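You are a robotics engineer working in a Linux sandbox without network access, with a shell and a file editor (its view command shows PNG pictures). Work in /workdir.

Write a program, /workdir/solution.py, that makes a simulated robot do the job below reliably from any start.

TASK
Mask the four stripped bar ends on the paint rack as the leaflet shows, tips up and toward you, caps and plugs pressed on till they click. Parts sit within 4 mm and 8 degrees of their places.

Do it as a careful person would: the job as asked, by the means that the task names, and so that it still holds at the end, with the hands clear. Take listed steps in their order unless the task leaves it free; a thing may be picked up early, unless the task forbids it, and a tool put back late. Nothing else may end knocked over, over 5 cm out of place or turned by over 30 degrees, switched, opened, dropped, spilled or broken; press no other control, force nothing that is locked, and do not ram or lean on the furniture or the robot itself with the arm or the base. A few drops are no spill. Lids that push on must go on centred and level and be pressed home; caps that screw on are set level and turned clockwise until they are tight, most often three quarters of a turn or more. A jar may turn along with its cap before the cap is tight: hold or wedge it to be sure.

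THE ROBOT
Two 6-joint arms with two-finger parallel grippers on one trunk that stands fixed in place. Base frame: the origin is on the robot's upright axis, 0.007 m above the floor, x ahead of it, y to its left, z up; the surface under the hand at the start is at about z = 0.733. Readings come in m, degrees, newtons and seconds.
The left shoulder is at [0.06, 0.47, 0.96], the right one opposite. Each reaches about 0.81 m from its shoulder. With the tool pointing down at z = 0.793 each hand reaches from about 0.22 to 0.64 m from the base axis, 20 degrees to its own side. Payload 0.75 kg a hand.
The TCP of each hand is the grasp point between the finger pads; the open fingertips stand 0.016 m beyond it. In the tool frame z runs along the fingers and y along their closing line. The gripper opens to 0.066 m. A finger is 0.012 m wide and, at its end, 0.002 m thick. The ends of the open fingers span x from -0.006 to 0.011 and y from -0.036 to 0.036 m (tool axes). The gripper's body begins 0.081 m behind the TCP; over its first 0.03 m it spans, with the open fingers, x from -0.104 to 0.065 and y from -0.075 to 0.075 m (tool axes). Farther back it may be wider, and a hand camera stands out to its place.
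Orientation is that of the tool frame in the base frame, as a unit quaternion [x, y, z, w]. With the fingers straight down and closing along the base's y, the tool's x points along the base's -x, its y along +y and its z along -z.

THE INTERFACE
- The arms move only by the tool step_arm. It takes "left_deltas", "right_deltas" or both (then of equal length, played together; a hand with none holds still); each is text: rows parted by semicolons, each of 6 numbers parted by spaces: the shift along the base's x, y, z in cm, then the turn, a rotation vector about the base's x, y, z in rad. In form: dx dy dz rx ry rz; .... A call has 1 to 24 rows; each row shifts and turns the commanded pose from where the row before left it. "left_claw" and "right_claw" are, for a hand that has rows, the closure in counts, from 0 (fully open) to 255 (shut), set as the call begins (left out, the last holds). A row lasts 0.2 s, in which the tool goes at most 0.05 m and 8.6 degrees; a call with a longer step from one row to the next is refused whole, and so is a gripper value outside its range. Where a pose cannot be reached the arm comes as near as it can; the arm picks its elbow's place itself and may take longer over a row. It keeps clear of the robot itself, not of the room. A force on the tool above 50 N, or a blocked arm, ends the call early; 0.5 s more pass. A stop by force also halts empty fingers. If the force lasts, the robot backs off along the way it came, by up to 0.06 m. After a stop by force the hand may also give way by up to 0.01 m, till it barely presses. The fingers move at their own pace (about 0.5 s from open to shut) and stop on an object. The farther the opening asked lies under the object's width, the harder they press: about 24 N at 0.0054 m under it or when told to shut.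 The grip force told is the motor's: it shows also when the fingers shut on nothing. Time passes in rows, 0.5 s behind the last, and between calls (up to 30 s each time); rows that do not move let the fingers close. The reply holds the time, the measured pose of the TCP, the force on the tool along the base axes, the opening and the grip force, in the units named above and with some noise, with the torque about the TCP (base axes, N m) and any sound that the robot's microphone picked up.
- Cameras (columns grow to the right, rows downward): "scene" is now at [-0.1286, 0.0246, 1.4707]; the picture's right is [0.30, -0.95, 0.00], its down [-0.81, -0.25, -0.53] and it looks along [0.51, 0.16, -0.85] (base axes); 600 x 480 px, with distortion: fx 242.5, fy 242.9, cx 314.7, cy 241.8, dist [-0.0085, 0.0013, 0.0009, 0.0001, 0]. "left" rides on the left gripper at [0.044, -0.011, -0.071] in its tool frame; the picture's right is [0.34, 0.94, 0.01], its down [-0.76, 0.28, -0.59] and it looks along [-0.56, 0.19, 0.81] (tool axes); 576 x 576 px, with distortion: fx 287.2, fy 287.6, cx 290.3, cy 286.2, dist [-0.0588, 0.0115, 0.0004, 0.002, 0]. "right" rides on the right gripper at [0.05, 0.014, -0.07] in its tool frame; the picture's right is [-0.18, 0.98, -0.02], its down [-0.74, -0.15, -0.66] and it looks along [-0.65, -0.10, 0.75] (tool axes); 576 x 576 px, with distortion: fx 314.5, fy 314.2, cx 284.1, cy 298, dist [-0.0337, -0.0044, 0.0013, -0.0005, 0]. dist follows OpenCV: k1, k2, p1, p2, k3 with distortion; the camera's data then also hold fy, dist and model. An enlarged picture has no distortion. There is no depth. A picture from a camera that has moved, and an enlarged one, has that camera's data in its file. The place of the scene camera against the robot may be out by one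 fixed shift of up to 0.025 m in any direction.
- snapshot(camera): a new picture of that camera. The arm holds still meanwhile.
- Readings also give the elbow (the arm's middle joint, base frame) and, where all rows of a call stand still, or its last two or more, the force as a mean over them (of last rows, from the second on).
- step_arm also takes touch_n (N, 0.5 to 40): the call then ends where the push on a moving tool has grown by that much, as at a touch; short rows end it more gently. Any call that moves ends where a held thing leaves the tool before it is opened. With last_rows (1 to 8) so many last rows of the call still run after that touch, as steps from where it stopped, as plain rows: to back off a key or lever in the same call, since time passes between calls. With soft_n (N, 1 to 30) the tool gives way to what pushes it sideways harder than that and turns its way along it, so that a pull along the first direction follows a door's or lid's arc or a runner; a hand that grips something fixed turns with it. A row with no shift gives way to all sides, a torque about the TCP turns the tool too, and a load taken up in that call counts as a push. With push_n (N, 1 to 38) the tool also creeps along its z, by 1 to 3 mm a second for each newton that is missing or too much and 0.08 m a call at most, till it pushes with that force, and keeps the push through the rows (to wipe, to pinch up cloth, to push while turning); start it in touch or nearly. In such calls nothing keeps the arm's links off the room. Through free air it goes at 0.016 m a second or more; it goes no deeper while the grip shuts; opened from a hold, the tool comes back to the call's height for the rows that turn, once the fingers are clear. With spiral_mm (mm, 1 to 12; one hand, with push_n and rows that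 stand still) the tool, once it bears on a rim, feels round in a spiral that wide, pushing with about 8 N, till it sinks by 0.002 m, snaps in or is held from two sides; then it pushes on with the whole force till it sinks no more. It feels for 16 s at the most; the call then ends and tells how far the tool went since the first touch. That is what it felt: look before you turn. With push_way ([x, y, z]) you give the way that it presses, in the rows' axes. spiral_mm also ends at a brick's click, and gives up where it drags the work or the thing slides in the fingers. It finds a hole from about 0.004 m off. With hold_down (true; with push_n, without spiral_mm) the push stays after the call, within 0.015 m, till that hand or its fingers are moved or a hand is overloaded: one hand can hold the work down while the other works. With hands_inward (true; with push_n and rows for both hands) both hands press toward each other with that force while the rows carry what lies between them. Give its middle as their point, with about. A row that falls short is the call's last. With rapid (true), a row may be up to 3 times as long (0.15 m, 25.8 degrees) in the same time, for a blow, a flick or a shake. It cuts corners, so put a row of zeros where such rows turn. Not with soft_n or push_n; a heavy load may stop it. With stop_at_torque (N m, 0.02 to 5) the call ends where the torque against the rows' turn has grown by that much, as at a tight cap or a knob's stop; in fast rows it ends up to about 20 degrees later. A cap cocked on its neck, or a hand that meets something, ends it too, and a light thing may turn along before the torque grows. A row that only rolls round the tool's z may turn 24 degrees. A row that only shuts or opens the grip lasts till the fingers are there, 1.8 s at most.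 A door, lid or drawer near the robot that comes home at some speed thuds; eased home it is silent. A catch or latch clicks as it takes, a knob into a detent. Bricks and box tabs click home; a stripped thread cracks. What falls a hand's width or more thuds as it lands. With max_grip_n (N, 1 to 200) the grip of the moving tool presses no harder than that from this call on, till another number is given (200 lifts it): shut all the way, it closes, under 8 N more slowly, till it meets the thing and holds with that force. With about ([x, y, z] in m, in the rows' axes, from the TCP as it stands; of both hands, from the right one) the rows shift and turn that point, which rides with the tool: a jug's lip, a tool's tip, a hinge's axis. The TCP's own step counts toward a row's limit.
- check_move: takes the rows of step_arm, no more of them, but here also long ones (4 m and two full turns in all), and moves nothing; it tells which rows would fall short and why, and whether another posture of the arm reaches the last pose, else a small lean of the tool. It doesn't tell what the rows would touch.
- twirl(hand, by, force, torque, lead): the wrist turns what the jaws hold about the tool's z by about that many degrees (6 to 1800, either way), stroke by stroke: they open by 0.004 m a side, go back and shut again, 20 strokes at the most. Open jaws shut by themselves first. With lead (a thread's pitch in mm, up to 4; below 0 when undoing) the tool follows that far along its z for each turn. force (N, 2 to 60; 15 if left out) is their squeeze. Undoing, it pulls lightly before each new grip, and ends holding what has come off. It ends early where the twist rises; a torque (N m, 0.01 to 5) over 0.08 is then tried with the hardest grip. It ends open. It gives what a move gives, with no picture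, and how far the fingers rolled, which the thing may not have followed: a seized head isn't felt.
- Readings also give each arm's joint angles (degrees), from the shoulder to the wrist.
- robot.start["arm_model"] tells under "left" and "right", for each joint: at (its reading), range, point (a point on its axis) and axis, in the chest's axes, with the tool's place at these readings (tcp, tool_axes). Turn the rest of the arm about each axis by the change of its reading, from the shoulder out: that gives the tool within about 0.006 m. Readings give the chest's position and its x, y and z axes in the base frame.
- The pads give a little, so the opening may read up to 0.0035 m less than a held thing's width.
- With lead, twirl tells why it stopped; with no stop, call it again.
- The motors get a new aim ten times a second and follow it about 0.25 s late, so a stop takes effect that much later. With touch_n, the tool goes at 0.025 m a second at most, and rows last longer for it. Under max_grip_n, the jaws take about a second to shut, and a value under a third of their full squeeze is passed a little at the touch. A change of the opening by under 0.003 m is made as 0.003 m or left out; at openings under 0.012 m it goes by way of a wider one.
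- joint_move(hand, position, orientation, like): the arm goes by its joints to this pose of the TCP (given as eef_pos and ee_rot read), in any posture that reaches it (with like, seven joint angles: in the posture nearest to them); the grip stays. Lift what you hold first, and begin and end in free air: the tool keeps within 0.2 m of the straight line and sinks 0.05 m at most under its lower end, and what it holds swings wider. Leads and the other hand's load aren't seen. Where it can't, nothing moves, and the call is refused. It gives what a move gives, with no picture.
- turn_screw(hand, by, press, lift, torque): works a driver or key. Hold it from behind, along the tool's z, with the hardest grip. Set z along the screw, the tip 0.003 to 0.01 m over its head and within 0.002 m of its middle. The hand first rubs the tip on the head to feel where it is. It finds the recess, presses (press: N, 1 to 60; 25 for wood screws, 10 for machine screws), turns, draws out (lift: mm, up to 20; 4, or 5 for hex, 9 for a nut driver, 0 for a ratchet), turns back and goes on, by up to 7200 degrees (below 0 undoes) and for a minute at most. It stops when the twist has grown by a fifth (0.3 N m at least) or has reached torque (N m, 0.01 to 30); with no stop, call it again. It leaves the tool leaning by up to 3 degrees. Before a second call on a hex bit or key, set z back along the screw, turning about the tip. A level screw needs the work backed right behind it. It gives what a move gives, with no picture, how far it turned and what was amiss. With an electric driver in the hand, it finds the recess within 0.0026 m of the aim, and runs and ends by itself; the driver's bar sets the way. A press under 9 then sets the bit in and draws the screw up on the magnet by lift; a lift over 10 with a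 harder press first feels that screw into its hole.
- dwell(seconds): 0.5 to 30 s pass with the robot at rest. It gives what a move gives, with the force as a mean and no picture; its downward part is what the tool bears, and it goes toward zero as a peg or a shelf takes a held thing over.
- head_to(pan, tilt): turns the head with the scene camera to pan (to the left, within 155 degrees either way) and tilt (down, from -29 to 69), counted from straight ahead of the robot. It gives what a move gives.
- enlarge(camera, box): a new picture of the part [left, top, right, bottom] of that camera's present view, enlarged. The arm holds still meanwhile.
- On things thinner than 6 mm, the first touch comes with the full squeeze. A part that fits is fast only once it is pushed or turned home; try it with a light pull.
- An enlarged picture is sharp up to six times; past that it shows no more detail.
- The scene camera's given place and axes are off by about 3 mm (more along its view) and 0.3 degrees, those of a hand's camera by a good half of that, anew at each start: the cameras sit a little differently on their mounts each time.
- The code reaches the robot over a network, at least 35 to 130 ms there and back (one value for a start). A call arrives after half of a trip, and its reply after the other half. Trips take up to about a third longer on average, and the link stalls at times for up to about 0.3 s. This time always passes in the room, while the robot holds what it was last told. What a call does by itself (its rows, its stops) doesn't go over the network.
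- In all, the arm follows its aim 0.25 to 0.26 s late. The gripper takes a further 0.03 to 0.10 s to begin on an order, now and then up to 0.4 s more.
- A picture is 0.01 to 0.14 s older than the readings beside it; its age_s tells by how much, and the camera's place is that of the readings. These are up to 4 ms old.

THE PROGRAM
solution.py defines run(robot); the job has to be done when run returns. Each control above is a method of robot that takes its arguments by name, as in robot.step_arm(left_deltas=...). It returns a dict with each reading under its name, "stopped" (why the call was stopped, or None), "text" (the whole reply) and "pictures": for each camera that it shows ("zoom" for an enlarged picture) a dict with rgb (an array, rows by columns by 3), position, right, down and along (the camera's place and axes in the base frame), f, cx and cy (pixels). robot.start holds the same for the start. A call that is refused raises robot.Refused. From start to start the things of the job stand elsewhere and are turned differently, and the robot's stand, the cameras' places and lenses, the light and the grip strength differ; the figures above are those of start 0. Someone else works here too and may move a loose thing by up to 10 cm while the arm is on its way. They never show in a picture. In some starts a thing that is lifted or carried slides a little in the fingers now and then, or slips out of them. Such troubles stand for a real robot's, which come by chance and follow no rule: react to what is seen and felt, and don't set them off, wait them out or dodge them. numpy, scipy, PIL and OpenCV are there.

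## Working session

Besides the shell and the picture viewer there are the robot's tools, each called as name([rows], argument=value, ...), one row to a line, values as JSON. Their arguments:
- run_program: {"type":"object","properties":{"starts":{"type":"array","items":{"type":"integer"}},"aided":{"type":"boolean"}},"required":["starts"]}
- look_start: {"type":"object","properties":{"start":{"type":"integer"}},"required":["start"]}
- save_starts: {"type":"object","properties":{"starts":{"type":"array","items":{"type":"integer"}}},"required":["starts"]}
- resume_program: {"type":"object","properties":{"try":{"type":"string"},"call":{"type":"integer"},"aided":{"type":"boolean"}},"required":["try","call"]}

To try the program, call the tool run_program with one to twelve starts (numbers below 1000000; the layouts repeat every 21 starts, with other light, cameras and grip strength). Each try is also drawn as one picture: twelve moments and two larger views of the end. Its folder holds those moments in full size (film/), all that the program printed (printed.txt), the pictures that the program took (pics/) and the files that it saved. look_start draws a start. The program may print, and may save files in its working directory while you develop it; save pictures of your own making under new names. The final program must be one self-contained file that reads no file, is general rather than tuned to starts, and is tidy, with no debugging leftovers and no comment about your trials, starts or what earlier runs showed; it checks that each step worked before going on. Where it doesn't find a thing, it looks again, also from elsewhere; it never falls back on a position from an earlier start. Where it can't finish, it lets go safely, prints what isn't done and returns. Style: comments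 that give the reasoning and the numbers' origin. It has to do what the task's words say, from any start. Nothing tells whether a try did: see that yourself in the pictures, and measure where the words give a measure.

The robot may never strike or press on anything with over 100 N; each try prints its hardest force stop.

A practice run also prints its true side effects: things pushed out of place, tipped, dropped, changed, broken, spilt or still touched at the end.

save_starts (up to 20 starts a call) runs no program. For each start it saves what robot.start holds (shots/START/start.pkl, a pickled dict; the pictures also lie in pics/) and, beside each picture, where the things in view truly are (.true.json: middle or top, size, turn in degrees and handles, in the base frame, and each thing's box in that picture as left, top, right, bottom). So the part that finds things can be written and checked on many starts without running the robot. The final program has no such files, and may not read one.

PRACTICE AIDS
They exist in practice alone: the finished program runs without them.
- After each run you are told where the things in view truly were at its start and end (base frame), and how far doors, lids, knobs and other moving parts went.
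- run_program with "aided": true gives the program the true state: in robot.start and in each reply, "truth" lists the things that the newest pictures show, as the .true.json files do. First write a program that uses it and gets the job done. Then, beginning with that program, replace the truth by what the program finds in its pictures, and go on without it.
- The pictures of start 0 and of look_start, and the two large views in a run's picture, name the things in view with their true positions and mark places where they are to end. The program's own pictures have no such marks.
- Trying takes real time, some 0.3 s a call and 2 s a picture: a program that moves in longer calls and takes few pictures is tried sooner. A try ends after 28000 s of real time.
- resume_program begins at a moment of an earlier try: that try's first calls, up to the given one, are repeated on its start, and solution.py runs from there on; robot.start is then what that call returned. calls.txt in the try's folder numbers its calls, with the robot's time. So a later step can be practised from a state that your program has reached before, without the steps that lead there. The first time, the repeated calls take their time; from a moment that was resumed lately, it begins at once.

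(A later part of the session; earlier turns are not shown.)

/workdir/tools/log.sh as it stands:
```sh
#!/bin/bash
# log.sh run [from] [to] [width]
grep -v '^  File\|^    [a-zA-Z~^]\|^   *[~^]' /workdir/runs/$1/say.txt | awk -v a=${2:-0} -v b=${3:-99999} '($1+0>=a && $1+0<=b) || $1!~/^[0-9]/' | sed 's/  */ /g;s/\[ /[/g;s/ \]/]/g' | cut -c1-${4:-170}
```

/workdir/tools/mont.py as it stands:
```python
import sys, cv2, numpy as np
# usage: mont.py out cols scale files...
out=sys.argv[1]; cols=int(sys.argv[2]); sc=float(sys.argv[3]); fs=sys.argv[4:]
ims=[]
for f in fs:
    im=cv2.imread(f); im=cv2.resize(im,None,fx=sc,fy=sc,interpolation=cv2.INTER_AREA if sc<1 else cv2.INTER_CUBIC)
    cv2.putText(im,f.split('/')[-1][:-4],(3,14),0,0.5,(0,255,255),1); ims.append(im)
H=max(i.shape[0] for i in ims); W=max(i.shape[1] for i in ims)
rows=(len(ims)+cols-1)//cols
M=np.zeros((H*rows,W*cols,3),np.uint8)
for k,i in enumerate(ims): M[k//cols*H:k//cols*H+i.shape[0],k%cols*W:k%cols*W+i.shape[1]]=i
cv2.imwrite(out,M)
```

```bash
cd /workdir && f() { bash tools/log.sh $1 $2 $3 ${4:-150} | sed 's/the commanded pose is now.*//'| grep -v 'overview\|search_by\|travel\|take_stock'; echo; }; f 021_start13 852 881 190; f 021_start16 824 869 110 | grep -v 'see\|sight bar[023]' ; python tools/mont.py tmp/m.jpg 4 .55 runs/021_start13/o085[3-5].jpg runs/021_start13/o0862.jpg runs/021_start13/o087[1-3].jpg runs/021_start13/o0907.jpg
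```

```text
 852 1308.9 sight bar2 q 0.76 #12/26 [-0.4 -0.3 -0.9] [-0.8 -0. -0.1]
 852 1308.9 sight bar3 q 0.70 #13/26 [0.5 -0.5 0.5] [-0.3 -0.1 0.2]
 852 1308.9 sight bar0 q 0.87 #13/26 [-1. -0.3 -1.4] [-0.1 0. 0.2]
 852 1308.9 sight bar1 q 0.76 #12/26 [-0.1 0.1 -0.1] [0.4 0.3 0.2]
 852 1308.9 see scene holder3:99/2 cap3:80/0 bar0:83/2 cap1:81/0 cap0:77/0 bar2:78/10 cap2:72/0 plug2:65/0 plug3:59/3 bar1:76/0 plug0:68/0 rack2:91/1 plug1:74/0 bar3:68/1 spindle3:64/1 colla
 852 1308.9 reseat bar1
 854 1315.6 see right bar1:66/0 cap1:72/2 bar3:76/4 bar2:88/2 spindle0:84/1 wob [-0.3 0. 0.1] [0. -0. -0.]
 855 1318.5 line [0.565 -0.0918 0.8205] [-1.2 -0. -1.1] [-0.1 0.2 -0.1] F [3.4 2.9 5.1] w 32.2/0.1
 856 1319.7 settle 1 [-0.1 0.8 0.1] [0. -0.3 0.2] q [38. 53. 55. -5. 52. 38.]
 857 1321.4 grip 19.2 F [-15.8 -11.9 1.6] w 21.3/15.1
 858 1323.0 line [0.5649 -0.0893 0.8195] [0.1 1.1 0.1] [-0. 0. -0.2] F [-17.7 -15.7 1.] w 21.3/15.7
 859 1324.6 line [0.5649 -0.0893 0.8195] [-0.1 0.9 -0.] [-0. 0.1 -0.2] F [22.1 17.3 -4.3] w 21.3/15.6
 860 1325.8 grip 32.2 F [6.9 5.3 -5.8] w 32.2/0.0
 861 1328.3 line [0.5654 -0.0952 0.8641] [0.2 0.8 -0.5] [0.2 -0.2 0.1] F [0.1 0.1 -8.1] w 32.2/0.0
 862 1328.3 see right bar2:81/4 cap1:71/0 bar3:81/10 bar0:80/2 spindle3:91/0 collar3:93/1 rack2:80/1 spindle0:92/1 wob [-0.4 0.1 0.2] [-0. 0.1 0.]
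 862 1328.3 sight bar1 None None
 862 1328.3 MISHAP the bar doesn't show on its seat
 862 1328.3 free_hands
 863 1329.9 grip 6.2 F [-2.3 0.2 -2.1] w 7.0/0.0
 870 1335.2 sight bar2 q 0.77 #13/26 [-0.2 -0.2 -1.7] [-0.6 -0.4 -0.1]
 870 1335.2 sight bar3 q 0.70 #12/26 [0.2 -0.2 0.3] [0.2 0. 0.1]
 870 1335.2 sight bar0 q 0.85 #13/26 [-2.2 -0.2 -0.] [0.3 0.9 0.2]
 870 1335.2 see scene holder3:99/2 cap3:80/0 bar0:83/2 cap1:80/2 cap0:78/0 bar2:77/12 cap2:71/0 plug3:61/1 plug2:67/0 rack2:87/1 plug1:74/0 plug0:61/0 bar3:69/0 collar3:82/1 collar0:79/1 spi
 870 1335.2 sight bar1 q 0.56 #205/418 [3.9 -1.2 20.] [-1.9 5.8 -0.5]
 870 1335.2 reseat bar1
 872 1342.6 see right collar2:63/0 bar3:81/5 bar2:77/5 rack2:90/1 spindle3:79/0 spindle0:92/2 collar0:76/4 bar1:37/7 cap3:90/1 collar3:95/1 wob [-0.4 0. -0.] [0.1 -0. -0.] | collar0 moved [-
 873 1344.5 line [0.5624 -0.095 0.8676] [0.4 -0.8 -0.3] [-0.1 -0.2 0.2] F [-16.4 -13.7 -0.4] w 32.2/0.0
 874 1347.0 line [0.5623 -0.0885 0.8332] [-0.4 0.2 -0.3] [-0.1 0.1 -0.1] F [-12.9 -11.8 2.1] w 32.2/0.1
 874 1347.0 settle 0 [-0.4 -0. 0.7] [-0.1 0.1 -0.1] q [40. 49. 61. -11. 46. 47.]
 875 1348.2 grip 19.2 F [-12.8 -11. 2.3] w 19.3/0.1
 876 1350.4 line [0.5672 -0.0863 0.8441] [0.2 -0.1 0.1] [0.1 -0.3 -0.5] F [-23.3 -18.5 -1.1] w 19.3/0.1
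 877 1352.0 line [0.5672 -0.0863 0.8441] [0.6 0.2 0.3] [0.1 -0.3 -0.4] F [-23.3 -17.3 0.2] w 19.3/0.0
 880 1356.6 !! stopped in row 3 (right hand): the held thing left the tool; 
 880 1356.6 slide 16.2/1.0 5.7/1.4 5.6/1.3
 880 1356.6 MISHAP the right arm was stopped in row 3 (right hand): the held thing left the tool; 
 880 1356.6 free_hands
 881 1357.6 grip 6.2 F [-2.1 0.8 -0.9] w 7.0/0.1
 881 1357.6 !! TIGHT 0.6 clutter 0

 824 1311.4 sight bar1 q 0.79 #13/26 [-1.6 -0.4 -0.9] [0. 0.7 0.2]
 824 1311.4 reseat bar1
 827 1320.9 line [0.5169 0.0897 0.8239] [0.2 1.4 0.3] [0.2 0.5 0.2] F [3.9 -2. 4.9] w 31.5/0.1
 830 1324.5 settle 3 [0.5 -0.7 0.1] [-0.3 0. 0.1] q [-41. 48. 62. 3. 56. -44.]
 831 1325.8 grip 18.3 F [6.1 -6.2 2.8] w 20.3/12.5
 832 1327.4 line [0.5171 0.0859 0.8229] [-0.2 -0.1 -0.] [-0.1 -0. -0.5] F [-15.5 15.7 -0.1] w 20.3/12.5
 833 1329.0 line [0.5171 0.0859 0.8229] [-0.1 -0.2 -0.] [0. 0.1 -0.4] F [-18.4 16.5 0.6] w 20.3/12.3
 834 1330.3 grip 31.2 F [-12.2 9.9 2.7] w 31.5/0.1
 835 1332.7 line [0.5168 0.092 0.8674] [1.6 -0. 1.6] [-0.3 0. 0.1] F [2.2 -3.6 -7.3] w 31.5/0.0
 836 1332.7 sight bar1 q 0.74 #38/90 [-0.1 -0.2 0.2] [-0.5 0.2 -0.]
 836 1332.7 inspect bar1 proud 3.9 home False owed 0 skew [0.3]
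 836 1332.7 reseat bar1
 839 1338.0 line [0.5168 0.0853 0.8245] [-1.7 -0.2 -0.9] [0.3 -0.1 -0.2] F [1.8 -1.5 4.1] w 31.5/0.1
 840 1339.2 settle 1 [-0.5 -0.3 -0.2] [-0.2 -0.1 0.3] q [-42. 49. 59. 5. 58. -51.]
 841 1340.5 grip 18.3 F [-20. 16.7 2.1] w 20.3/12.7
 842 1342.1 line [0.5173 0.0858 0.8248] [0.2 0.2 -0.2] [-0.1 0.1 0.] F [-19.7 16.4 0.1] w 20.3/13.4
 843 1343.7 line [0.5173 0.0858 0.8248] [0. 0.4 -0.3] [0.1 0. -0.2] F [-12.7 11. -0.3] w 20.3/12.5
 848 1352.2 slide 3.3/0.3 2.0/1.1* 1.9/1.3* 1.7/1.3* 0.4/1.5*
 850 1354.7 grip 31.2 F [-6.2 3.7 3.1] w 31.5/0.1
 851 1357.2 line [0.5159 0.0912 0.8666] [1.4 0.3 0.5] [0.4 -0.3 -0.1] F [-4.4 2.4 -8.4] w 31.5/0.0
 852 1357.2 sight bar1 q 0.79 #39/90 [-0.1 0.1 -0.2] [0.2 0.1 0.]
 852 1357.2 inspect bar1 proud 5.0 home False owed 0 skew [0.5]
 852 1357.2 reseat bar1
 855 1362.4 line [0.5167 0.0853 0.8246] [-0.1 1.2 -3.6] [0.3 0.2 -0.1] F [0.8 -0.5 5.2] w 31.5/0.0
 857 1364.8 settle 2 [-0.3 -0.2 0.6] [-0.2 0.1 0.1] q [-42. 49. 60. 5. 58. -51.]
 858 1366.1 grip 18.3 F [3.5 -2.9 0.7] w 20.3/13.2
 859 1367.7 line [0.517 0.0857 0.8246] [0. -0.6 0.1] [0.1 -0. 0.2] F [-20. 17.3 -0.1] w 20.3/12.9
 860 1369.3 line [0.517 0.0857 0.8246] [0. -0.6 0.3] [0.1 -0. 0.] F [18.2 -16.8 -4.5] w 20.3/13.5
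 865 1378.7 slide 4.7/0.7 4.1/0.5* 3.7/0.8* 3.3/1.0* 2.8/1.1*
 867 1381.2 grip 31.2 F [3.6 -3.2 1.5] w 31.5/0.1
 868 1383.6 line [0.5154 0.0911 0.8673] [1.4 -2. 5.] [-0.4 -0.1 0.1] F [8.7 -7.6 -5.5] w 31.5/0.0
 869 1383.6 sight bar1 q 0.79 #37/90 [-0.4 0. -0.4] [0.3 0.2 0.]
 869 1383.6 inspect bar1 proud 3.9 home False owed 0 skew [0.5]
 869 1383.6 reseat bar1
```

View /workdir/tmp/m.jpg

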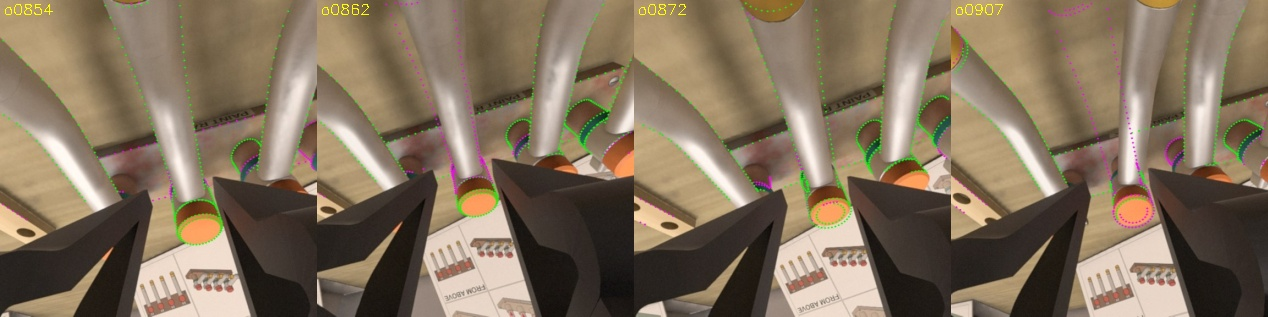

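```bash
cd /workdir && f() { bash tools/log.sh $1 $2 $3 ${4:-150} | sed 's/the commanded pose is now.*//'| grep -v 'overview\|search_by\|take_stock'; echo; }; f 021_start13 265 281 230 | grep -v 'see scene'; f 021_start17 318 330 230| grep  'PLAN\|!!\|travel'; f 021_start13 322 342 130 | grep -v 'see\|held'; f 021_start17 478 530 110 | grep 'slide\|inspect\|reseat\|mount';  f 021_start17 699 717 130 | grep -v 'see'
```

```text
 265 423.1 grip 16.2 F [-6.5 -5.2 -1.9] w 16.2/0.1
 266 425.1 line [0.6068 -0.0768 0.8716] [-0.1 0.2 -0.7] [0.1 0.1 0.1] F [-1.5 0.8 -7.8] w 16.2/0.2
 267 425.1 see right spindle0:80/1 spindle2:81/0 collar1:77/1 wob [0.2 0.1 -0.1] [-0. 0. 0.]
 267 425.1 sight collar2 q 0.78 #2/84 [0.6 -0.6 0.5] [-1.1 -0.1 150.]
 267 425.1 inspect collar2 proud 1.1 home True owed 0 skew []
 267 425.1 PLAN (collar0,carry(right 1.9 pitch 48 from [0.427 -0.358 0.74] to [0.615 -0.025 0.83]),2) cpu 0.6
 267 425.1 pick right collar0 carry(right 1.9 pitch 48 from [0.427 -0.358 0.74] to [0.615 -0.025 0.83])
 268 430.0 !! None ["right hand out of reach, approached as far as the arm can: row 15 (row 15: the arm can't take that pose from this posture; short by 0.008 m and 2.0 degrees)"]
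 269 431.8 travel right [0.422 -0.345 0.807] [96.2 168.4 56.5] [12.7 -0.4 22.7] q [32. 25. 112. -4. -9. 20.] cpu 0.1
 270 431.8 see right rack2:92/4 plug3:82/2 plug1:73/2 spindle2:91/1 collar1:76/3 bar3:68/2 spindle1:79/0 collar2:68/3 bar0:55/4 spindle0:71/1 holder3:98/2 spindle3:66/3 bar2:52/11 wob [0.2 -0.3 -0.2] [0. 0. -0.] | spindle3 moved [
 270 431.8 MISHAP the collar isn't where it was
 270 431.8 free_hands
 271 436.3 travel right [0.3 -0.45 1.051] [-0.3 -0.3 0.8] [-0.1 -0.1 -0.1] q [5. -22. 114. -0. 88. 5.] cpu 0.0
 277 436.3 sight collar0 None None
 277 436.3 sight collar0 None None
 277 436.3 PLAN (collar3,carry(left 1.9 pitch 40 from [0.481 -0.061 0.741] to [0.614 0.038 0.831]),3) cpu 1.5
 277 436.3 pick left collar3 carry(left 1.9 pitch 40 from [0.481 -0.061 0.741] to [0.614 0.038 0.831])
 279 445.6 travel left [0.485 -0.048 0.808] [-0.9 2. -2.7] [0.3 0.3 0.1] q [-55. 55. 60. 30. 33. -46.] cpu 0.1
 280 445.6 see left collar3:71/0 wob [-0.1 0.2 -0.2] [0. 0. 0.]
 281 448.4 line [0.4855 -0.0485 0.7638] [0.1 -0.4 0.2] [0. 0.1 0.2] F [-9.3 15.1 6.6] w 16.5/0.1

 318 493.3 PLAN (collar3,carry(right 2.2 pitch 48 from [0.479 -0.182 0.743] to [0.615 -0.01 0.83]),0) cpu 0.9
 319 499.9 travel left [0.3 0.45 1.053] [0.5 0.4 6.2] [-0.1 -0.6 0.] q [-5. -23. 113. 0. 89. -5.] cpu 0.0
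 320 503.8 !! None ["right hand out of reach, approached as far as the arm can: row 15 (row 15: the arm can't take that pose from this posture; short by 0.033 m and 7.0 degrees)"]
 320 503.8 travel right [0.465 -0.18 0.809] [77.4 -108.2 70.6] [-13. -8. -26.5] q [21. 19. 114. -42. 1. 23.] cpu 0.0
 322 508.1 travel right [0.3 -0.45 1.053] [0.3 -0.3 5.] [-0. -0.9 -0.2] q [5. -23. 113. -0. 89. 5.] cpu 0.0
 328 508.1 PLAN (collar0,carry(left 2.8 pitch 48 from [0.555 -0.058 0.743] to [0.602 0.049 0.83]),1) cpu 1.6
 330 518.2 travel left [0.56 -0.045 0.809] [-2.1 3.3 -9.2] [0.9 0.8 0.1] q [-47. 61. 51. 9. 21. -12.] cpu 0.1
 322 514.1 sight collar0 q 0.88 #38/45 [-0.3 -0. -0.5] [-1.9 0.7 0.2]
 331 525.5 settle 9 [0.5 0.5 0.1] [0.2 -0.3 -0.] q [38. 55. 54. 16. 29. 157.]
 332 527.2 grip 16.2 F [-8.6 -6.9 0.3] w 16.2/0.0
 333 529.2 line [0.5998 -0.0223 0.8666] [0.3 -0.3 -0.8] [0.1 0.3 -0.4] F [-1.3 -0.4 -7.5] w 16.2/0.0
 334 529.2 sight collar0 None None
 334 529.2 MISHAP the collar doesn't show on its seat
 334 529.2 free_hands
 336 536.0 travel right [0.3 -0.45 1.051] [1.1 -0. 3.8] [0.3 -0.1 -0.] q [4. -22. 113. 0. 89. 4.] cpu 0.0
 342 536.0 sight collar0 q 0.88 #0/84 [0.1 0.3 0.] [0.2 0. -47.2]

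 481 760.2 slide 33.5/1.4 32.0/1.0 32.2/1.5 30.9/2.1* 29.4/1.7* 26.3/0.4* 21.2/1.3*
 490 774.6 slide 20.1/1.5 19.6/2.4 17.6/2.3* 16.9/2.5* 15.8/3.6* 14.7/4.0* 14.2/4.2* 14.0/4.2*
 494 780.7 inspect bar0 proud 17.5 home False owed 0 skew [1.7]
 494 780.7 reseat bar0
 509 806.5 slide 15.1/1.1 12.8/1.1 6.6/0.8 0.7/1.0
 512 810.6 inspect bar0 proud 2.9 home False owed 0 skew [-0.4]
 512 810.6 reseat bar0
 521 824.8 slide 1.2/0.8 0.7/1.0
 524 828.5 inspect bar0 proud 2.4 home True owed 0 skew [0.0]
 699 1084.0 sight cap2 q 0.55 #1/72 [1.4 -0.3 1.1] [-1.3 0.2 72.]
 699 1084.0 inspect cap2 proud 1.3 home True owed 1 skew [6.8]
 699 1084.0 reseat bar3
 702 1101.0 travel left [0.542 0.042 0.862] [-1.2 -1.5 3.7] [0.4 -0.3 -0.1] q [-50. 51. 55. 34. 54. 92.] cpu 0.2
 704 1103.9 line [0.5452 0.0318 0.8197] [-0.9 -6. 15.3] [-0.8 -0.8 -0.5] F [-16.9 13.9 12.2] w 31.6/0.0
 709 1110.2 !! stopped in row 3 (left hand): the force on the tool passed its limit at 53 N (the readings are from after the stop)
 709 1110.2 MISHAP the left arm was stopped in row 3 (left hand): the force on the tool passed its limit at 53 N (the readings are
 709 1110.2 free_hands
 711 1116.5 travel left [0.3 0.45 1.053] [4. -1.9 14.3] [1.1 0.2 1.] q [-6. -21. 110. 1. 92. -7.] cpu 0.0
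 717 1116.5 sight bar2 q 0.76 #13/26 [-0.5 -0. -0.8] [-0.1 -0.3 0.1]
 717 1116.5 sight bar3 q 0.81 #13/26 [0.1 -1.2 1.2] [1.2 1.2 1.2]
 717 1116.5 sight bar0 q 0.83 #13/26 [0.3 -0.1 1.6] [-0.1 0.3 0.2]
 717 1116.5 sight bar1 q 0.85 #12/26 [0.5 -0.6 2.] [-0.3 0.3 0.2]
 717 1116.5 reseat bar3
```

```bash
cd /workdir && ls && wc -l src/*.py
```

```text
data
dev
pics
runs
shots
solution.py
src
start0
tmp
tools
   114 src/a_base.py
   159 src/b_shape.py
    81 src/c_robot.py
   177 src/d_picture.py
   376 src/e_world.py
   284 src/f_search.py
   463 src/g_plan.py
   208 src/h_arm.py
   528 src/i_job.py
  2390 total
```

```bash
cd /workdir && cat src/i_job.py | head -420
```

```text
# ---------------------------------------------------------------- the job

# How far under its width the grip is told to close on each kind, in mm. 3 mm gives about 6 N,
# which leaves the thin cap round; 8 mm gives the full force.
SQUEEZE = {"spindle": 8, "collar": 3.8, "bar": 8, "cap": 3, "plug": 8}
PATIENCE = {"spindle": 4, "collar": 2, "bar": 4, "cap": 2, "plug": 1}  # how often a stall is met with more force


def leaning(side, x, y, z, azimuth=0, lean=0):
    """A tool pose given for the right arm (m, degrees), mirrored for the left one."""
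    mirror = -1 if side == "left" else 1
    return frame([x, mirror * y, z], rot(EZ * mirror * azimuth * DEG) @ rot(EY * (180 - lean) * DEG))


def same_spin(kind, pose, like):
    """A part's pose with the spin of `like`, if the part is round."""
    return pose if kind == "bar" else spun(pose, like)


class Job:
    def __init__(self, robot):
        self.robot = robot
        self.world = World(robot.start)
        self.arms = {side: Arm(robot, self.world, side) for side in SIDES}
        self.wide = self.clutter = self.schedule = None
        self.tries = Counter()  # goes at mending each mounted part
        self.setbacks = 0       # mishaps since a part last went on

    # ---- getting about

    def travel(self, arm, tool, opening=None):
        """Take a hand, with what it holds, over everything to a pose in free air."""
        world, goal = self.world, arm.joints_for(tool, 0)
        if self.clutter is None:  # nothing is known yet, but the hands start well over the table
            return arm.follow(eased([arm.q] + joint_line(arm.q, goal))[1:])
        hand = [finger_points(opening or arm.opening), body_points(world, arm.side)]
        hand += [world.skin(thing.shape, inverse(arm.tool) @ world.pose(thing))[::7]
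                 for thing in world.known() if thing.hand == arm.side]
        room = Room(world, self.clutter)
        arm.follow(route(room, arm.side, arm.q, goal, np.vstack(hand)), opening=opening)

    def park(self, *sides):
        """Over its own shoulder's line a hand is out of the scene camera's view and the other's way."""
        for side in sides:
            tool = leaning(side, .3, -.45, self.world.table + .31)
            if np.linalg.norm(self.arms[side].tool[:3, 3] - tool[:3, 3]) > .04:
                self.travel(self.arms[side], tool)

    # ---- looking

    def overview(self):
        """The whole work area from the scene camera, put together from six enlarged parts."""
        self.park(*SIDES)
        corners = np.array([(x, y, self.world.table) for x in (.2, .84) for y in (-.56, .56)])
        pixels = self.wide.project(apply(inverse(self.wide.told), corners))
        low, high = np.maximum(pixels.min(0), 0), np.minimum(pixels.max(0), self.wide.size)
        tile = self.wide.size * ((high - low) / (2.85, 1.9) / self.wide.size).max()
        boxes = [np.r_[u, v, u + tile[0], v + tile[1]] for v in (low[1], high[1] - tile[1])
                 for u in np.linspace(low[0], high[0] - tile[0], 3)]
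        picture = Picture("scene", stitched([
            self.robot.enlarge(camera="scene", box=[int(edge) for edge in box])["pictures"]["zoom"] for box in boxes]))
        self.world.prepare(picture)
        return picture

    def get_to_know(self):
        """Find the things, then learn where the hands truly are."""
        world = self.world
        self.park(*SIDES)
        self.robot.head_to(pan=(0, 9, -9)[self.setbacks % 3], tilt=50)
        self.wide = Picture("scene", self.robot.snapshot(camera="scene")["pictures"]["scene"])
        picture = self.overview()
        find_upright(world, picture)
        if len(world.known()) < len(world.things) / 2:
            raise Mishap("most of the parts don't show")
        self.clutter = Clutter(world, picture)
        for arm in self.arms.values():
            self.calibrate(arm)
        if len(world.known()) < len(world.things):
            picture = self.take_stock(np.ones_like(self.clutter.bare))
        self.clutter = Clutter(world, picture)
        self.schedule = Schedule(world, self.clutter)

    def viewpoints(self, side):
        """Tool poses in free air from which a hand's camera looks over the table."""
        room = Room(self.world, self.clutter)
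        grid = product((.28, .36, .44, .52), (-.42, -.3, -.18, -.06, .06), self.world.table + np.array([.17, .25]),
                       (-60, 10, 80, 140), (0, 22))
        tools = [leaning(side, *entry) for entry in grid]
        return [tool for tool in tools
                if posture_cost(arm_joints(side, tool)) < 1.5 and room.hand_cost(side, tool, WIDEST, -.03 * EZ) < .1]

    def calibrate(self, arm):
        """Learn an arm's joint offsets from the four views that tell the most."""
        world, useful = self.world, 0
        views = [(tool, world.preview(arm.side, arm_joints(arm.side, tool))) for tool in self.viewpoints(arm.side)]
        for _ in range(10):
            # A bearing is good to about 2 mrad.
            gains = [np.linalg.slogdet(np.eye(len(H)) + H @ world.P @ H.T / .002 ** 2)[1] * (len(H) >= 8) for _, H in views]
            self.travel(arm, views.pop(np.argmax(gains))[0])
            useful += len(world.observe(arm.picture(), world.known(), at_least=3)) >= 3
            if useful == 4:
                return self.park(arm.side)
        raise Mishap("the %s hand's camera doesn't show the parts" % arm.side)

    def look(self, arm, *bodies, but=()):
        """Look closely at some (kind, pose) and learn from what shows; returns the picture and the sightings."""
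        picture = arm.picture(np.vstack([self.world.skin(SHAPES[kind], pose)[::10] for kind, pose in bodies]))
        return picture, self.world.observe(picture, [thing for thing in self.world.known() if thing not in but])

    def look_at_held(self, arm, thing, *bodies, but=()):
        """See how a part sits in the fingers, where it may have slid or swung."""
        world = self.world
        held = inverse(arm.tool) @ world.pose(thing)
        to_origin = lever(held[:3, 3] - PAD)
        world.loosen(thing.slot, to_origin @ spread([.6, .1, .6], [.4, 1.2, .4]) @ to_origin.T)
        picture, seen = self.look(arm, (thing.kind, world.pose(thing)), *bodies, but=[thing, *but])
        poses = [arm.tool @ frame(PAD + EZ * slid * MM, rot(EY * swing * DEG)) @ frame(-PAD) @ held
                 for slid in (-4, 0, 4) for swing in range(-28, 29, 4)]
        near = world.match(picture, [thing]).get(thing)
        wide = world.sight(picture, thing, poses, 8 * MM, floor=.36)
        if wide and (not near or wide.merit > 1.2 * near.merit):
            world.put_in_hand(thing, arm.side, inverse(arm.tool) @ world.from_picture(picture, wide.pose), spread(3, 4))
            near = wide
        if not near or not world.absorb(picture, {thing: near}):
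            raise Mishap("the %s doesn't show in the hand" % thing.kind)
        return picture

    def look_at_seat(self, arm, thing, number):
        """See a held part and its seat in one picture; returns the seat."""
        world, kind = self.world, thing.kind
        bars = [world.mounted("bar", number)] if kind == "plug" else []
        picture = self.look_at_held(arm, thing, (kind, world.seat(kind, number) @ frame(EZ * TRAVEL[kind] * MM / 3)), but=bars)
        if not all(find_swung(world, picture, bar, 10) for bar in bars):
            raise Mishap("a bar end's mouth doesn't show where it was")
        return world.seat(kind, number)

    def inspect(self, arm, thing):
        """Look whether a part that was left on its seat is all the way on."""
        world, kind, number = self.world, thing.kind, thing.seat
        bars = [world.mounted("bar", number)] if kind == "plug" else []
        world.jostle(number)
        seat = world.seat(kind, number)
        picture, _ = self.look(arm, (kind, seat), (kind, seat @ frame(EZ * TRAVEL[kind] * MM)), but=[thing, *bars])
        if bars and find_swung(world, picture, thing, 20):
            world.observe(picture, bars)
        if not find_on_seat(world, picture, thing, number):
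            raise Mishap("the %s doesn't show on its seat" % kind)

    def take_stock(self, bare=None):
        """Look over the whole table for what has moved or gone missing; returns the picture."""
        world, bare = self.world, self.clutter.bare if bare is None else bare
        picture = self.overview()
        for bar in world.known("bar"):
            if bar.seat is not None and not find_swung(world, picture, bar, 30):
                find_swung(world, picture, bar, 180)
        seen = world.observe(picture, world.known())
        for thing in world.known()[::-1]:
            if thing is not world.rack and thing not in seen and not world.is_covered(thing) and world.in_view(picture, thing):
                thing.known = False
        world.prepare(picture)
        find_missing(world, picture, bare)
        self.search_by_hand(bare)
        return picture

    def search_by_hand(self, bare):
        """What the scene camera can't see may show to a hand. Each view takes in what the others left out."""
        world = self.world
        if len(world.known()) == len(world.things):
            return
        ground = np.array(list(product(np.arange(.22, .75, .03), np.arange(-.5, .51, .03), [world.table])))
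        views, unseen = [], np.ones(len(ground))
        for side in SIDES:
            for tool in self.viewpoints(side):
                camera = tool @ world.mounts[side]
                places, steep = apply(inverse(camera), ground), unit(camera[:3, 3] - ground)[:, 2]
                views.append((side, tool, (abs(places[:, :2]).max(1) < .85 * places[:, 2]) * (steep > .6) * steep))
        for _ in range(10):
            side, tool, shown = max(views, key=lambda view: view[2] @ unseen)
            unseen *= 1 - shown
            self.park(*set(SIDES) - {side})
            self.travel(self.arms[side], tool, WIDEST)
            picture = self.arms[side].picture()
            world.observe(picture, world.known())
            find_missing(world, picture, bare)
            if len(world.known()) == len(world.things):
                return
        raise Mishap("a %s is nowhere to be seen" % next(thing.kind for thing in world.things if not thing.known))

    # ---- handling

    def approach(self, arm, thing, carry, way=None):
        """Hover over a part and look at it; returns the exact tool pose for the carry and the way back from it."""
        world, tool = self.world, carry.start @ inverse(carry.held)
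        way = way_up(tool) if way is None else way
        self.park(*set(SIDES) - {arm.side})
        arm.parted = carry.opening
        self.travel(arm, shifted(tool, way), arm.parted)
        world.loosen(thing.slot, spread([.7, .7, 0], [0, 0, .5]))
        if thing not in self.look(arm, (thing.kind, carry.start))[1] and thing.seat is None:
            thing.known = False
            raise Mishap("the %s isn't where it was" % thing.kind)
        return same_spin(thing.kind, world.pose(thing), carry.start) @ inverse(carry.held), way

    def descend(self, arm, tool, way):
        if arm.correction(shifted(tool, way), PAD, unit(way), 3 * MM, .02)[0] > 1:
            arm.line(shifted(tool, .8 * way))
        arm.line(shifted(tool, unit(way) * MM), 8 * MM)
        arm.settle(tool, across=1 * MM, along=1 * MM)

    def let_go(self, arm, way):
        arm.relax()
        arm.grip(arm.parted)
        arm.line(shifted(arm.tool, way))

    def pick(self, arm, thing, carry):
        world, kind = self.world, thing.kind
        width = WIDTH[kind] * world.scale * MM
        tool, way = self.approach(arm, thing, carry)
        self.descend(arm, tool, way)
        arm.grip(width - SQUEEZE[kind] * MM)
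        if not (arm.holds and -4.5 * MM < arm.opening - width < 2 * MM):  # the pads give by up to 3.5 mm
            self.let_go(arm, way)
            raise Mishap("the fingers missed the %s" % kind)
        held = inverse(arm.tool) @ tool @ carry.held
        turn = rot(EY * twist_between(carry.held, held)[4])
        slid = (apply(held @ inverse(carry.held), PAD) - PAD) * [1, 0, 1]
        held = frame(PAD + slid, turn) @ frame(-PAD) @ carry.held
        to_origin = lever(held[:3, 3] - PAD)
        world.put_in_hand(thing, arm.side, held, to_origin @ spread([.5, .4, .5], [1, 1.5, 1]) @ to_origin.T)
        arm.line(shifted(arm.tool, way))
        self.look_at_held(arm, thing)

    def aim(self, arm, thing, pose):
        """The tool pose that puts the held part at this pose, and the part's origin in the tool."""
        now = self.world.pose(thing)
        held = inverse(arm.tool) @ now
        return same_spin(thing.kind, pose, now) @ inverse(held), held[:3, 3]

    def bring(self, arm, thing, carry, way):
        """Carry the held part to that far short of the carry's end."""
        held = same_spin(thing.kind, inverse(arm.tool) @ self.world.pose(thing), carry.held)
        self.travel(arm, shifted(carry.end @ inverse(held), way))

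    def set_down(self, arm, thing, carry):
        world, kind = self.world, thing.kind
        self.bring(arm, thing, carry, EZ * 20 * MM)
        with suppress(Mishap):  # even a part that doesn't show is safest on the table
            self.look_at_held(arm, thing)
        tool, point = self.aim(arm, thing, carry.end)
        arm.line(shifted(tool, EZ * 3 * MM), 8 * MM)
        arm.settle(shifted(tool, EZ * 3 * MM), point, across=3 * MM, along=2 * MM)
        arm.line(tool, strain=STILL)
        pose = world.pose(thing)
        if pose[2, 2] > .9:
            pose = standing(kind, np.r_[pose[:2, 3], world.table], heading(pose[:3, 0]))
        world.put_on_table(thing, pose, 3, lies_flat=pose[2, 2] > .9)
        self.let_go(arm, way_up(tool))

    def line_up(self, arm, thing, number):
        """Hold a part 2 mm before its seat, by pictures that show both.

        Returns the tool's pose with the part home, the part's origin in the tool, and the seat's axis.
        """
        world, kind = self.world, thing.kind
        travel = TRAVEL[kind] * world.scale * MM
        for gap, across in ((8 * MM, 2 * MM), (2 * MM, .9 * MM)):
            seat = self.look_at_seat(arm, thing, number)
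            axis, (home, point) = seat[:3, 2], self.aim(arm, thing, seat)
            goal = shifted(home, axis * (travel + gap))
            if not np.isfinite(posture_cost(arm.joints_for(home, arm.q[3]), spare=0)):
                raise Mishap("the %s has turned too far in the fingers" % kind)
            if gap > 5 * MM:
                arm.line(goal, 6 * MM)
            arm.settle(goal, point, axis, across, gap / 4 + 1.3 * MM)
        return home, point, axis

    def slide(self, arm, home, point, axis, travel, end, patience):
        """Edge a part along its seat till it is `end` short of home; returns whether it has entered.

        Steps are short till it is past the chamfers. Each time it stalls it is wiggled, under 1.5 N more.
        """
        stalls, before, step = 0, np.inf, 0
        while True:
            left = (apply(arm.tool, point) - apply(home, point)) @ axis
            entered = left < travel - min(5 * MM, .6 * (travel - end))
            stalled = before - left < .25 * step
            stalls += stalled
            if left < end + .9 * MM or stalls > patience + entered:
                return entered
            before, step = left, min(left - end, 7 * MM if entered else 3.5 * MM)
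            q = arm.correction(shifted(home, axis * (left - step)), point, axis, (1.2 if entered else .6) * MM, .7 * MM)[1]
            arm.follow(arm.wiggle(q, point) if stalled else [q], strain=arm.pushing(-axis * 1.5 * stalls, point))

    def push_in(self, arm, home, point, axis):
        """Push a held plug till it clicks: gently, and flatter than its axis, or the bar end prises its cap off."""
        direction = -unit(axis * [1, 1, .6])
        arm.bear_on(arm.correction(home, point, axis, MM, MM)[1], direction, point, (1.5, 3, 4.5, 6, 8, 10, 12, 15))

    def slide_on(self, arm, thing, number, home, point, axis):
        """Slide a part that is lined up onto its seat; returns whether it is on.

        A part that catches on the rim turns in the fingers, or pushes a bar end aside, while the
        hand goes on as if all were well. So unless it clicks, a picture has to show it entered.
        """
        world, kind, snaps = self.world, thing.kind, self.world.snaps[number]
        travel, end = TRAVEL[kind] * world.scale * MM, let_go_at(world, kind)
        halt = travel - 9 * MM if kind == "bar" else end
        if not self.slide(arm, home, point, axis, travel, halt, PATIENCE[kind]):
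            return False
        if kind == "plug" and world.snaps[number] == snaps:
            self.push_in(arm, home, point, axis)
        if world.snaps[number] > snaps:
            return True
        world.jostle(number)
        seat = self.look_at_seat(arm, thing, number)
        place = (inverse(seat) @ world.pose(thing))[:3, 3]
        if np.hypot(*place[:2]) > 3.5 * MM or travel - place[2] < .4 * (travel - halt) - MM * (kind == "collar"):
            return False
        home, point = self.aim(arm, thing, seat)
        if kind == "bar":
            self.slide(arm, home, point, axis, travel, end, PATIENCE[kind])
        if kind == "collar":  # let go more than about 1.3 mm off centre, it cocks and hangs
            arm.settle(shifted(home, axis * end), point, axis, .6 * MM, 1.3 * MM, tries=10)
        return True

    def mount(self, arm, thing, carry, number):
        world, kind = self.world, thing.kind
        way = way_off(world, kind, carry.end)
        self.bring(arm, thing, carry, way)
        world.at_pin = number
        for _ in range(5):
            home, point, axis = self.line_up(arm, thing, number)
            try:
                if self.slide_on(arm, thing, number, home, point, axis):
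                    break
            except Mishap:
                if not arm.holds:
                    self.let_go(arm, way)
                    raise
            arm.relax()
            arm.line(shifted(home, way - axis * 8 * MM), 6 * MM)
            world.jostle(number)
        else:
            raise Mishap("the %s doesn't go on" % kind)
        world.put_on_seat(thing, number, spun(world.seat(kind, number), world.pose(thing)))
        self.let_go(arm, way - axis * let_go_at(world, kind))
        self.inspect(arm, thing)

    def get_at(self, thing, planner, way, without):
        """Hover over a mounted part; returns the arm, its exact tool pose at the part, and the way back."""
        world = self.world
        carry = planner.carry(planner.stations(Room(world, self.clutter, without), world.pose(thing), way))
        if not carry.side:
            raise Mishap("no hand can get at a mounted %s" % thing.kind)
        arm, world.at_pin = self.arms[carry.side], thing.seat
        return arm, *self.approach(arm, thing, carry, way)

    def press(self, thing):
        """Press a cap or collar down with the fingertips. A grip would squash it."""
        world, kind, tip = self.world, thing.kind, TIP_CORNERS[1]
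        axis = world.seat(kind, thing.seat)[:3, 2]
        arm, tool, way = self.get_at(thing, Planner(world, kind, presses(kind, world.scale)), axis * .025,
                                     [thing, world.mounted("spindle", thing.seat)])
        arm.line(shifted(tool, axis * 3 * MM), 8 * MM)
        arm.settle(shifted(tool, axis * 2.5 * MM), tip, axis, 1.5 * MM, 2 * MM)
        stroke = np.clip(world.proud(thing), MM, 12 * MM)
        goal = shifted(tool, -axis * stroke)
        self.slide(arm, goal, tip, axis, stroke, MM, 3 if kind == "collar" else 0)
        if kind == "cap" and world.clicks_owed(thing.seat) > 0:
            arm.bear_on(arm.correction(goal, tip, axis, MM, MM)[1], -axis, tip, range(3, 34, 3))
        arm.relax()
        arm.line(shifted(tool, way))
        self.inspect(arm, thing)

    def remount(self, thing):
        """Lift off a cap or collar that is too cocked to be pressed, and put it on anew; False if no hand can."""
        planner, room, number = self.schedule.planners[thing.kind], self.schedule.room([thing]), thing.seat
        carry = planner.carry(planner.stations(room, self.world.pose(thing)), planner.seat_stations(room, number))
        if carry.side:
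            self.pick(self.arms[carry.side], thing, carry)
            self.mount(self.arms[carry.side], thing, carry, number)
        return bool(carry.side)

    def reseat(self, thing):
        """Take a mounted spindle, bar end or plug again and guide it home, a bar end square to the rack."""
        world, kind, number = self.world, thing.kind, thing.seat
        axis = world.seat(kind, number)[:3, 2]
        arm, tool, way = self.get_at(thing, self.schedule.planners[kind], axis * .03 if kind == "plug" else None, [thing])
        pose = world.pose(thing)
        self.descend(arm, tool, way)
        arm.grip((WIDTH[kind] * world.scale - (3 if kind == "bar" else SQUEEZE[kind])) * MM)
        seat = world.seat(kind, number)
        straight = pose if thing.home else shifted(seat, axis * world.proud(thing))
        home = spun(straight, seat if kind == "bar" else pose) @ inverse(pose) @ tool
        for _ in range(2):  # the second move makes up for what friction kept back
            arm.line(home, 4 * MM, strain=STILL)
        if kind == "bar":
            world.swing(number, -world.skew(thing))
        if not thing.home:
            home = shifted(home, -axis * world.proud(thing))
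            self.slide(arm, home, PAD, axis, world.proud(thing), 0, PATIENCE[kind])
        if kind == "plug":
            self.push_in(arm, home, PAD, axis)
        self.let_go(arm, way)
        self.inspect(arm, thing)

    # ---- the whole

    def needs_press(self, thing):
        """Whether a part is on its seat but not home. A cap that has popped may need it anew."""
        world, number = self.world, thing.seat
        if number is None or thing.kind not in CLICKING or not thing.home:
            return number is not None and not thing.home
        plugged = world.mounted("plug", number)
        suspect = thing.kind == "plug" or world.pops[number] or not plugged
        return suspect and world.clicks_owed(number) > 0 and self.tries[thing, world.pops[number]] < (2 if plugged else 4)

    def is_askew(self, thing, degrees):
        return thing.kind == "bar" and thing.seat is not None and abs(self.world.skew(thing)) > degrees * DEG
```

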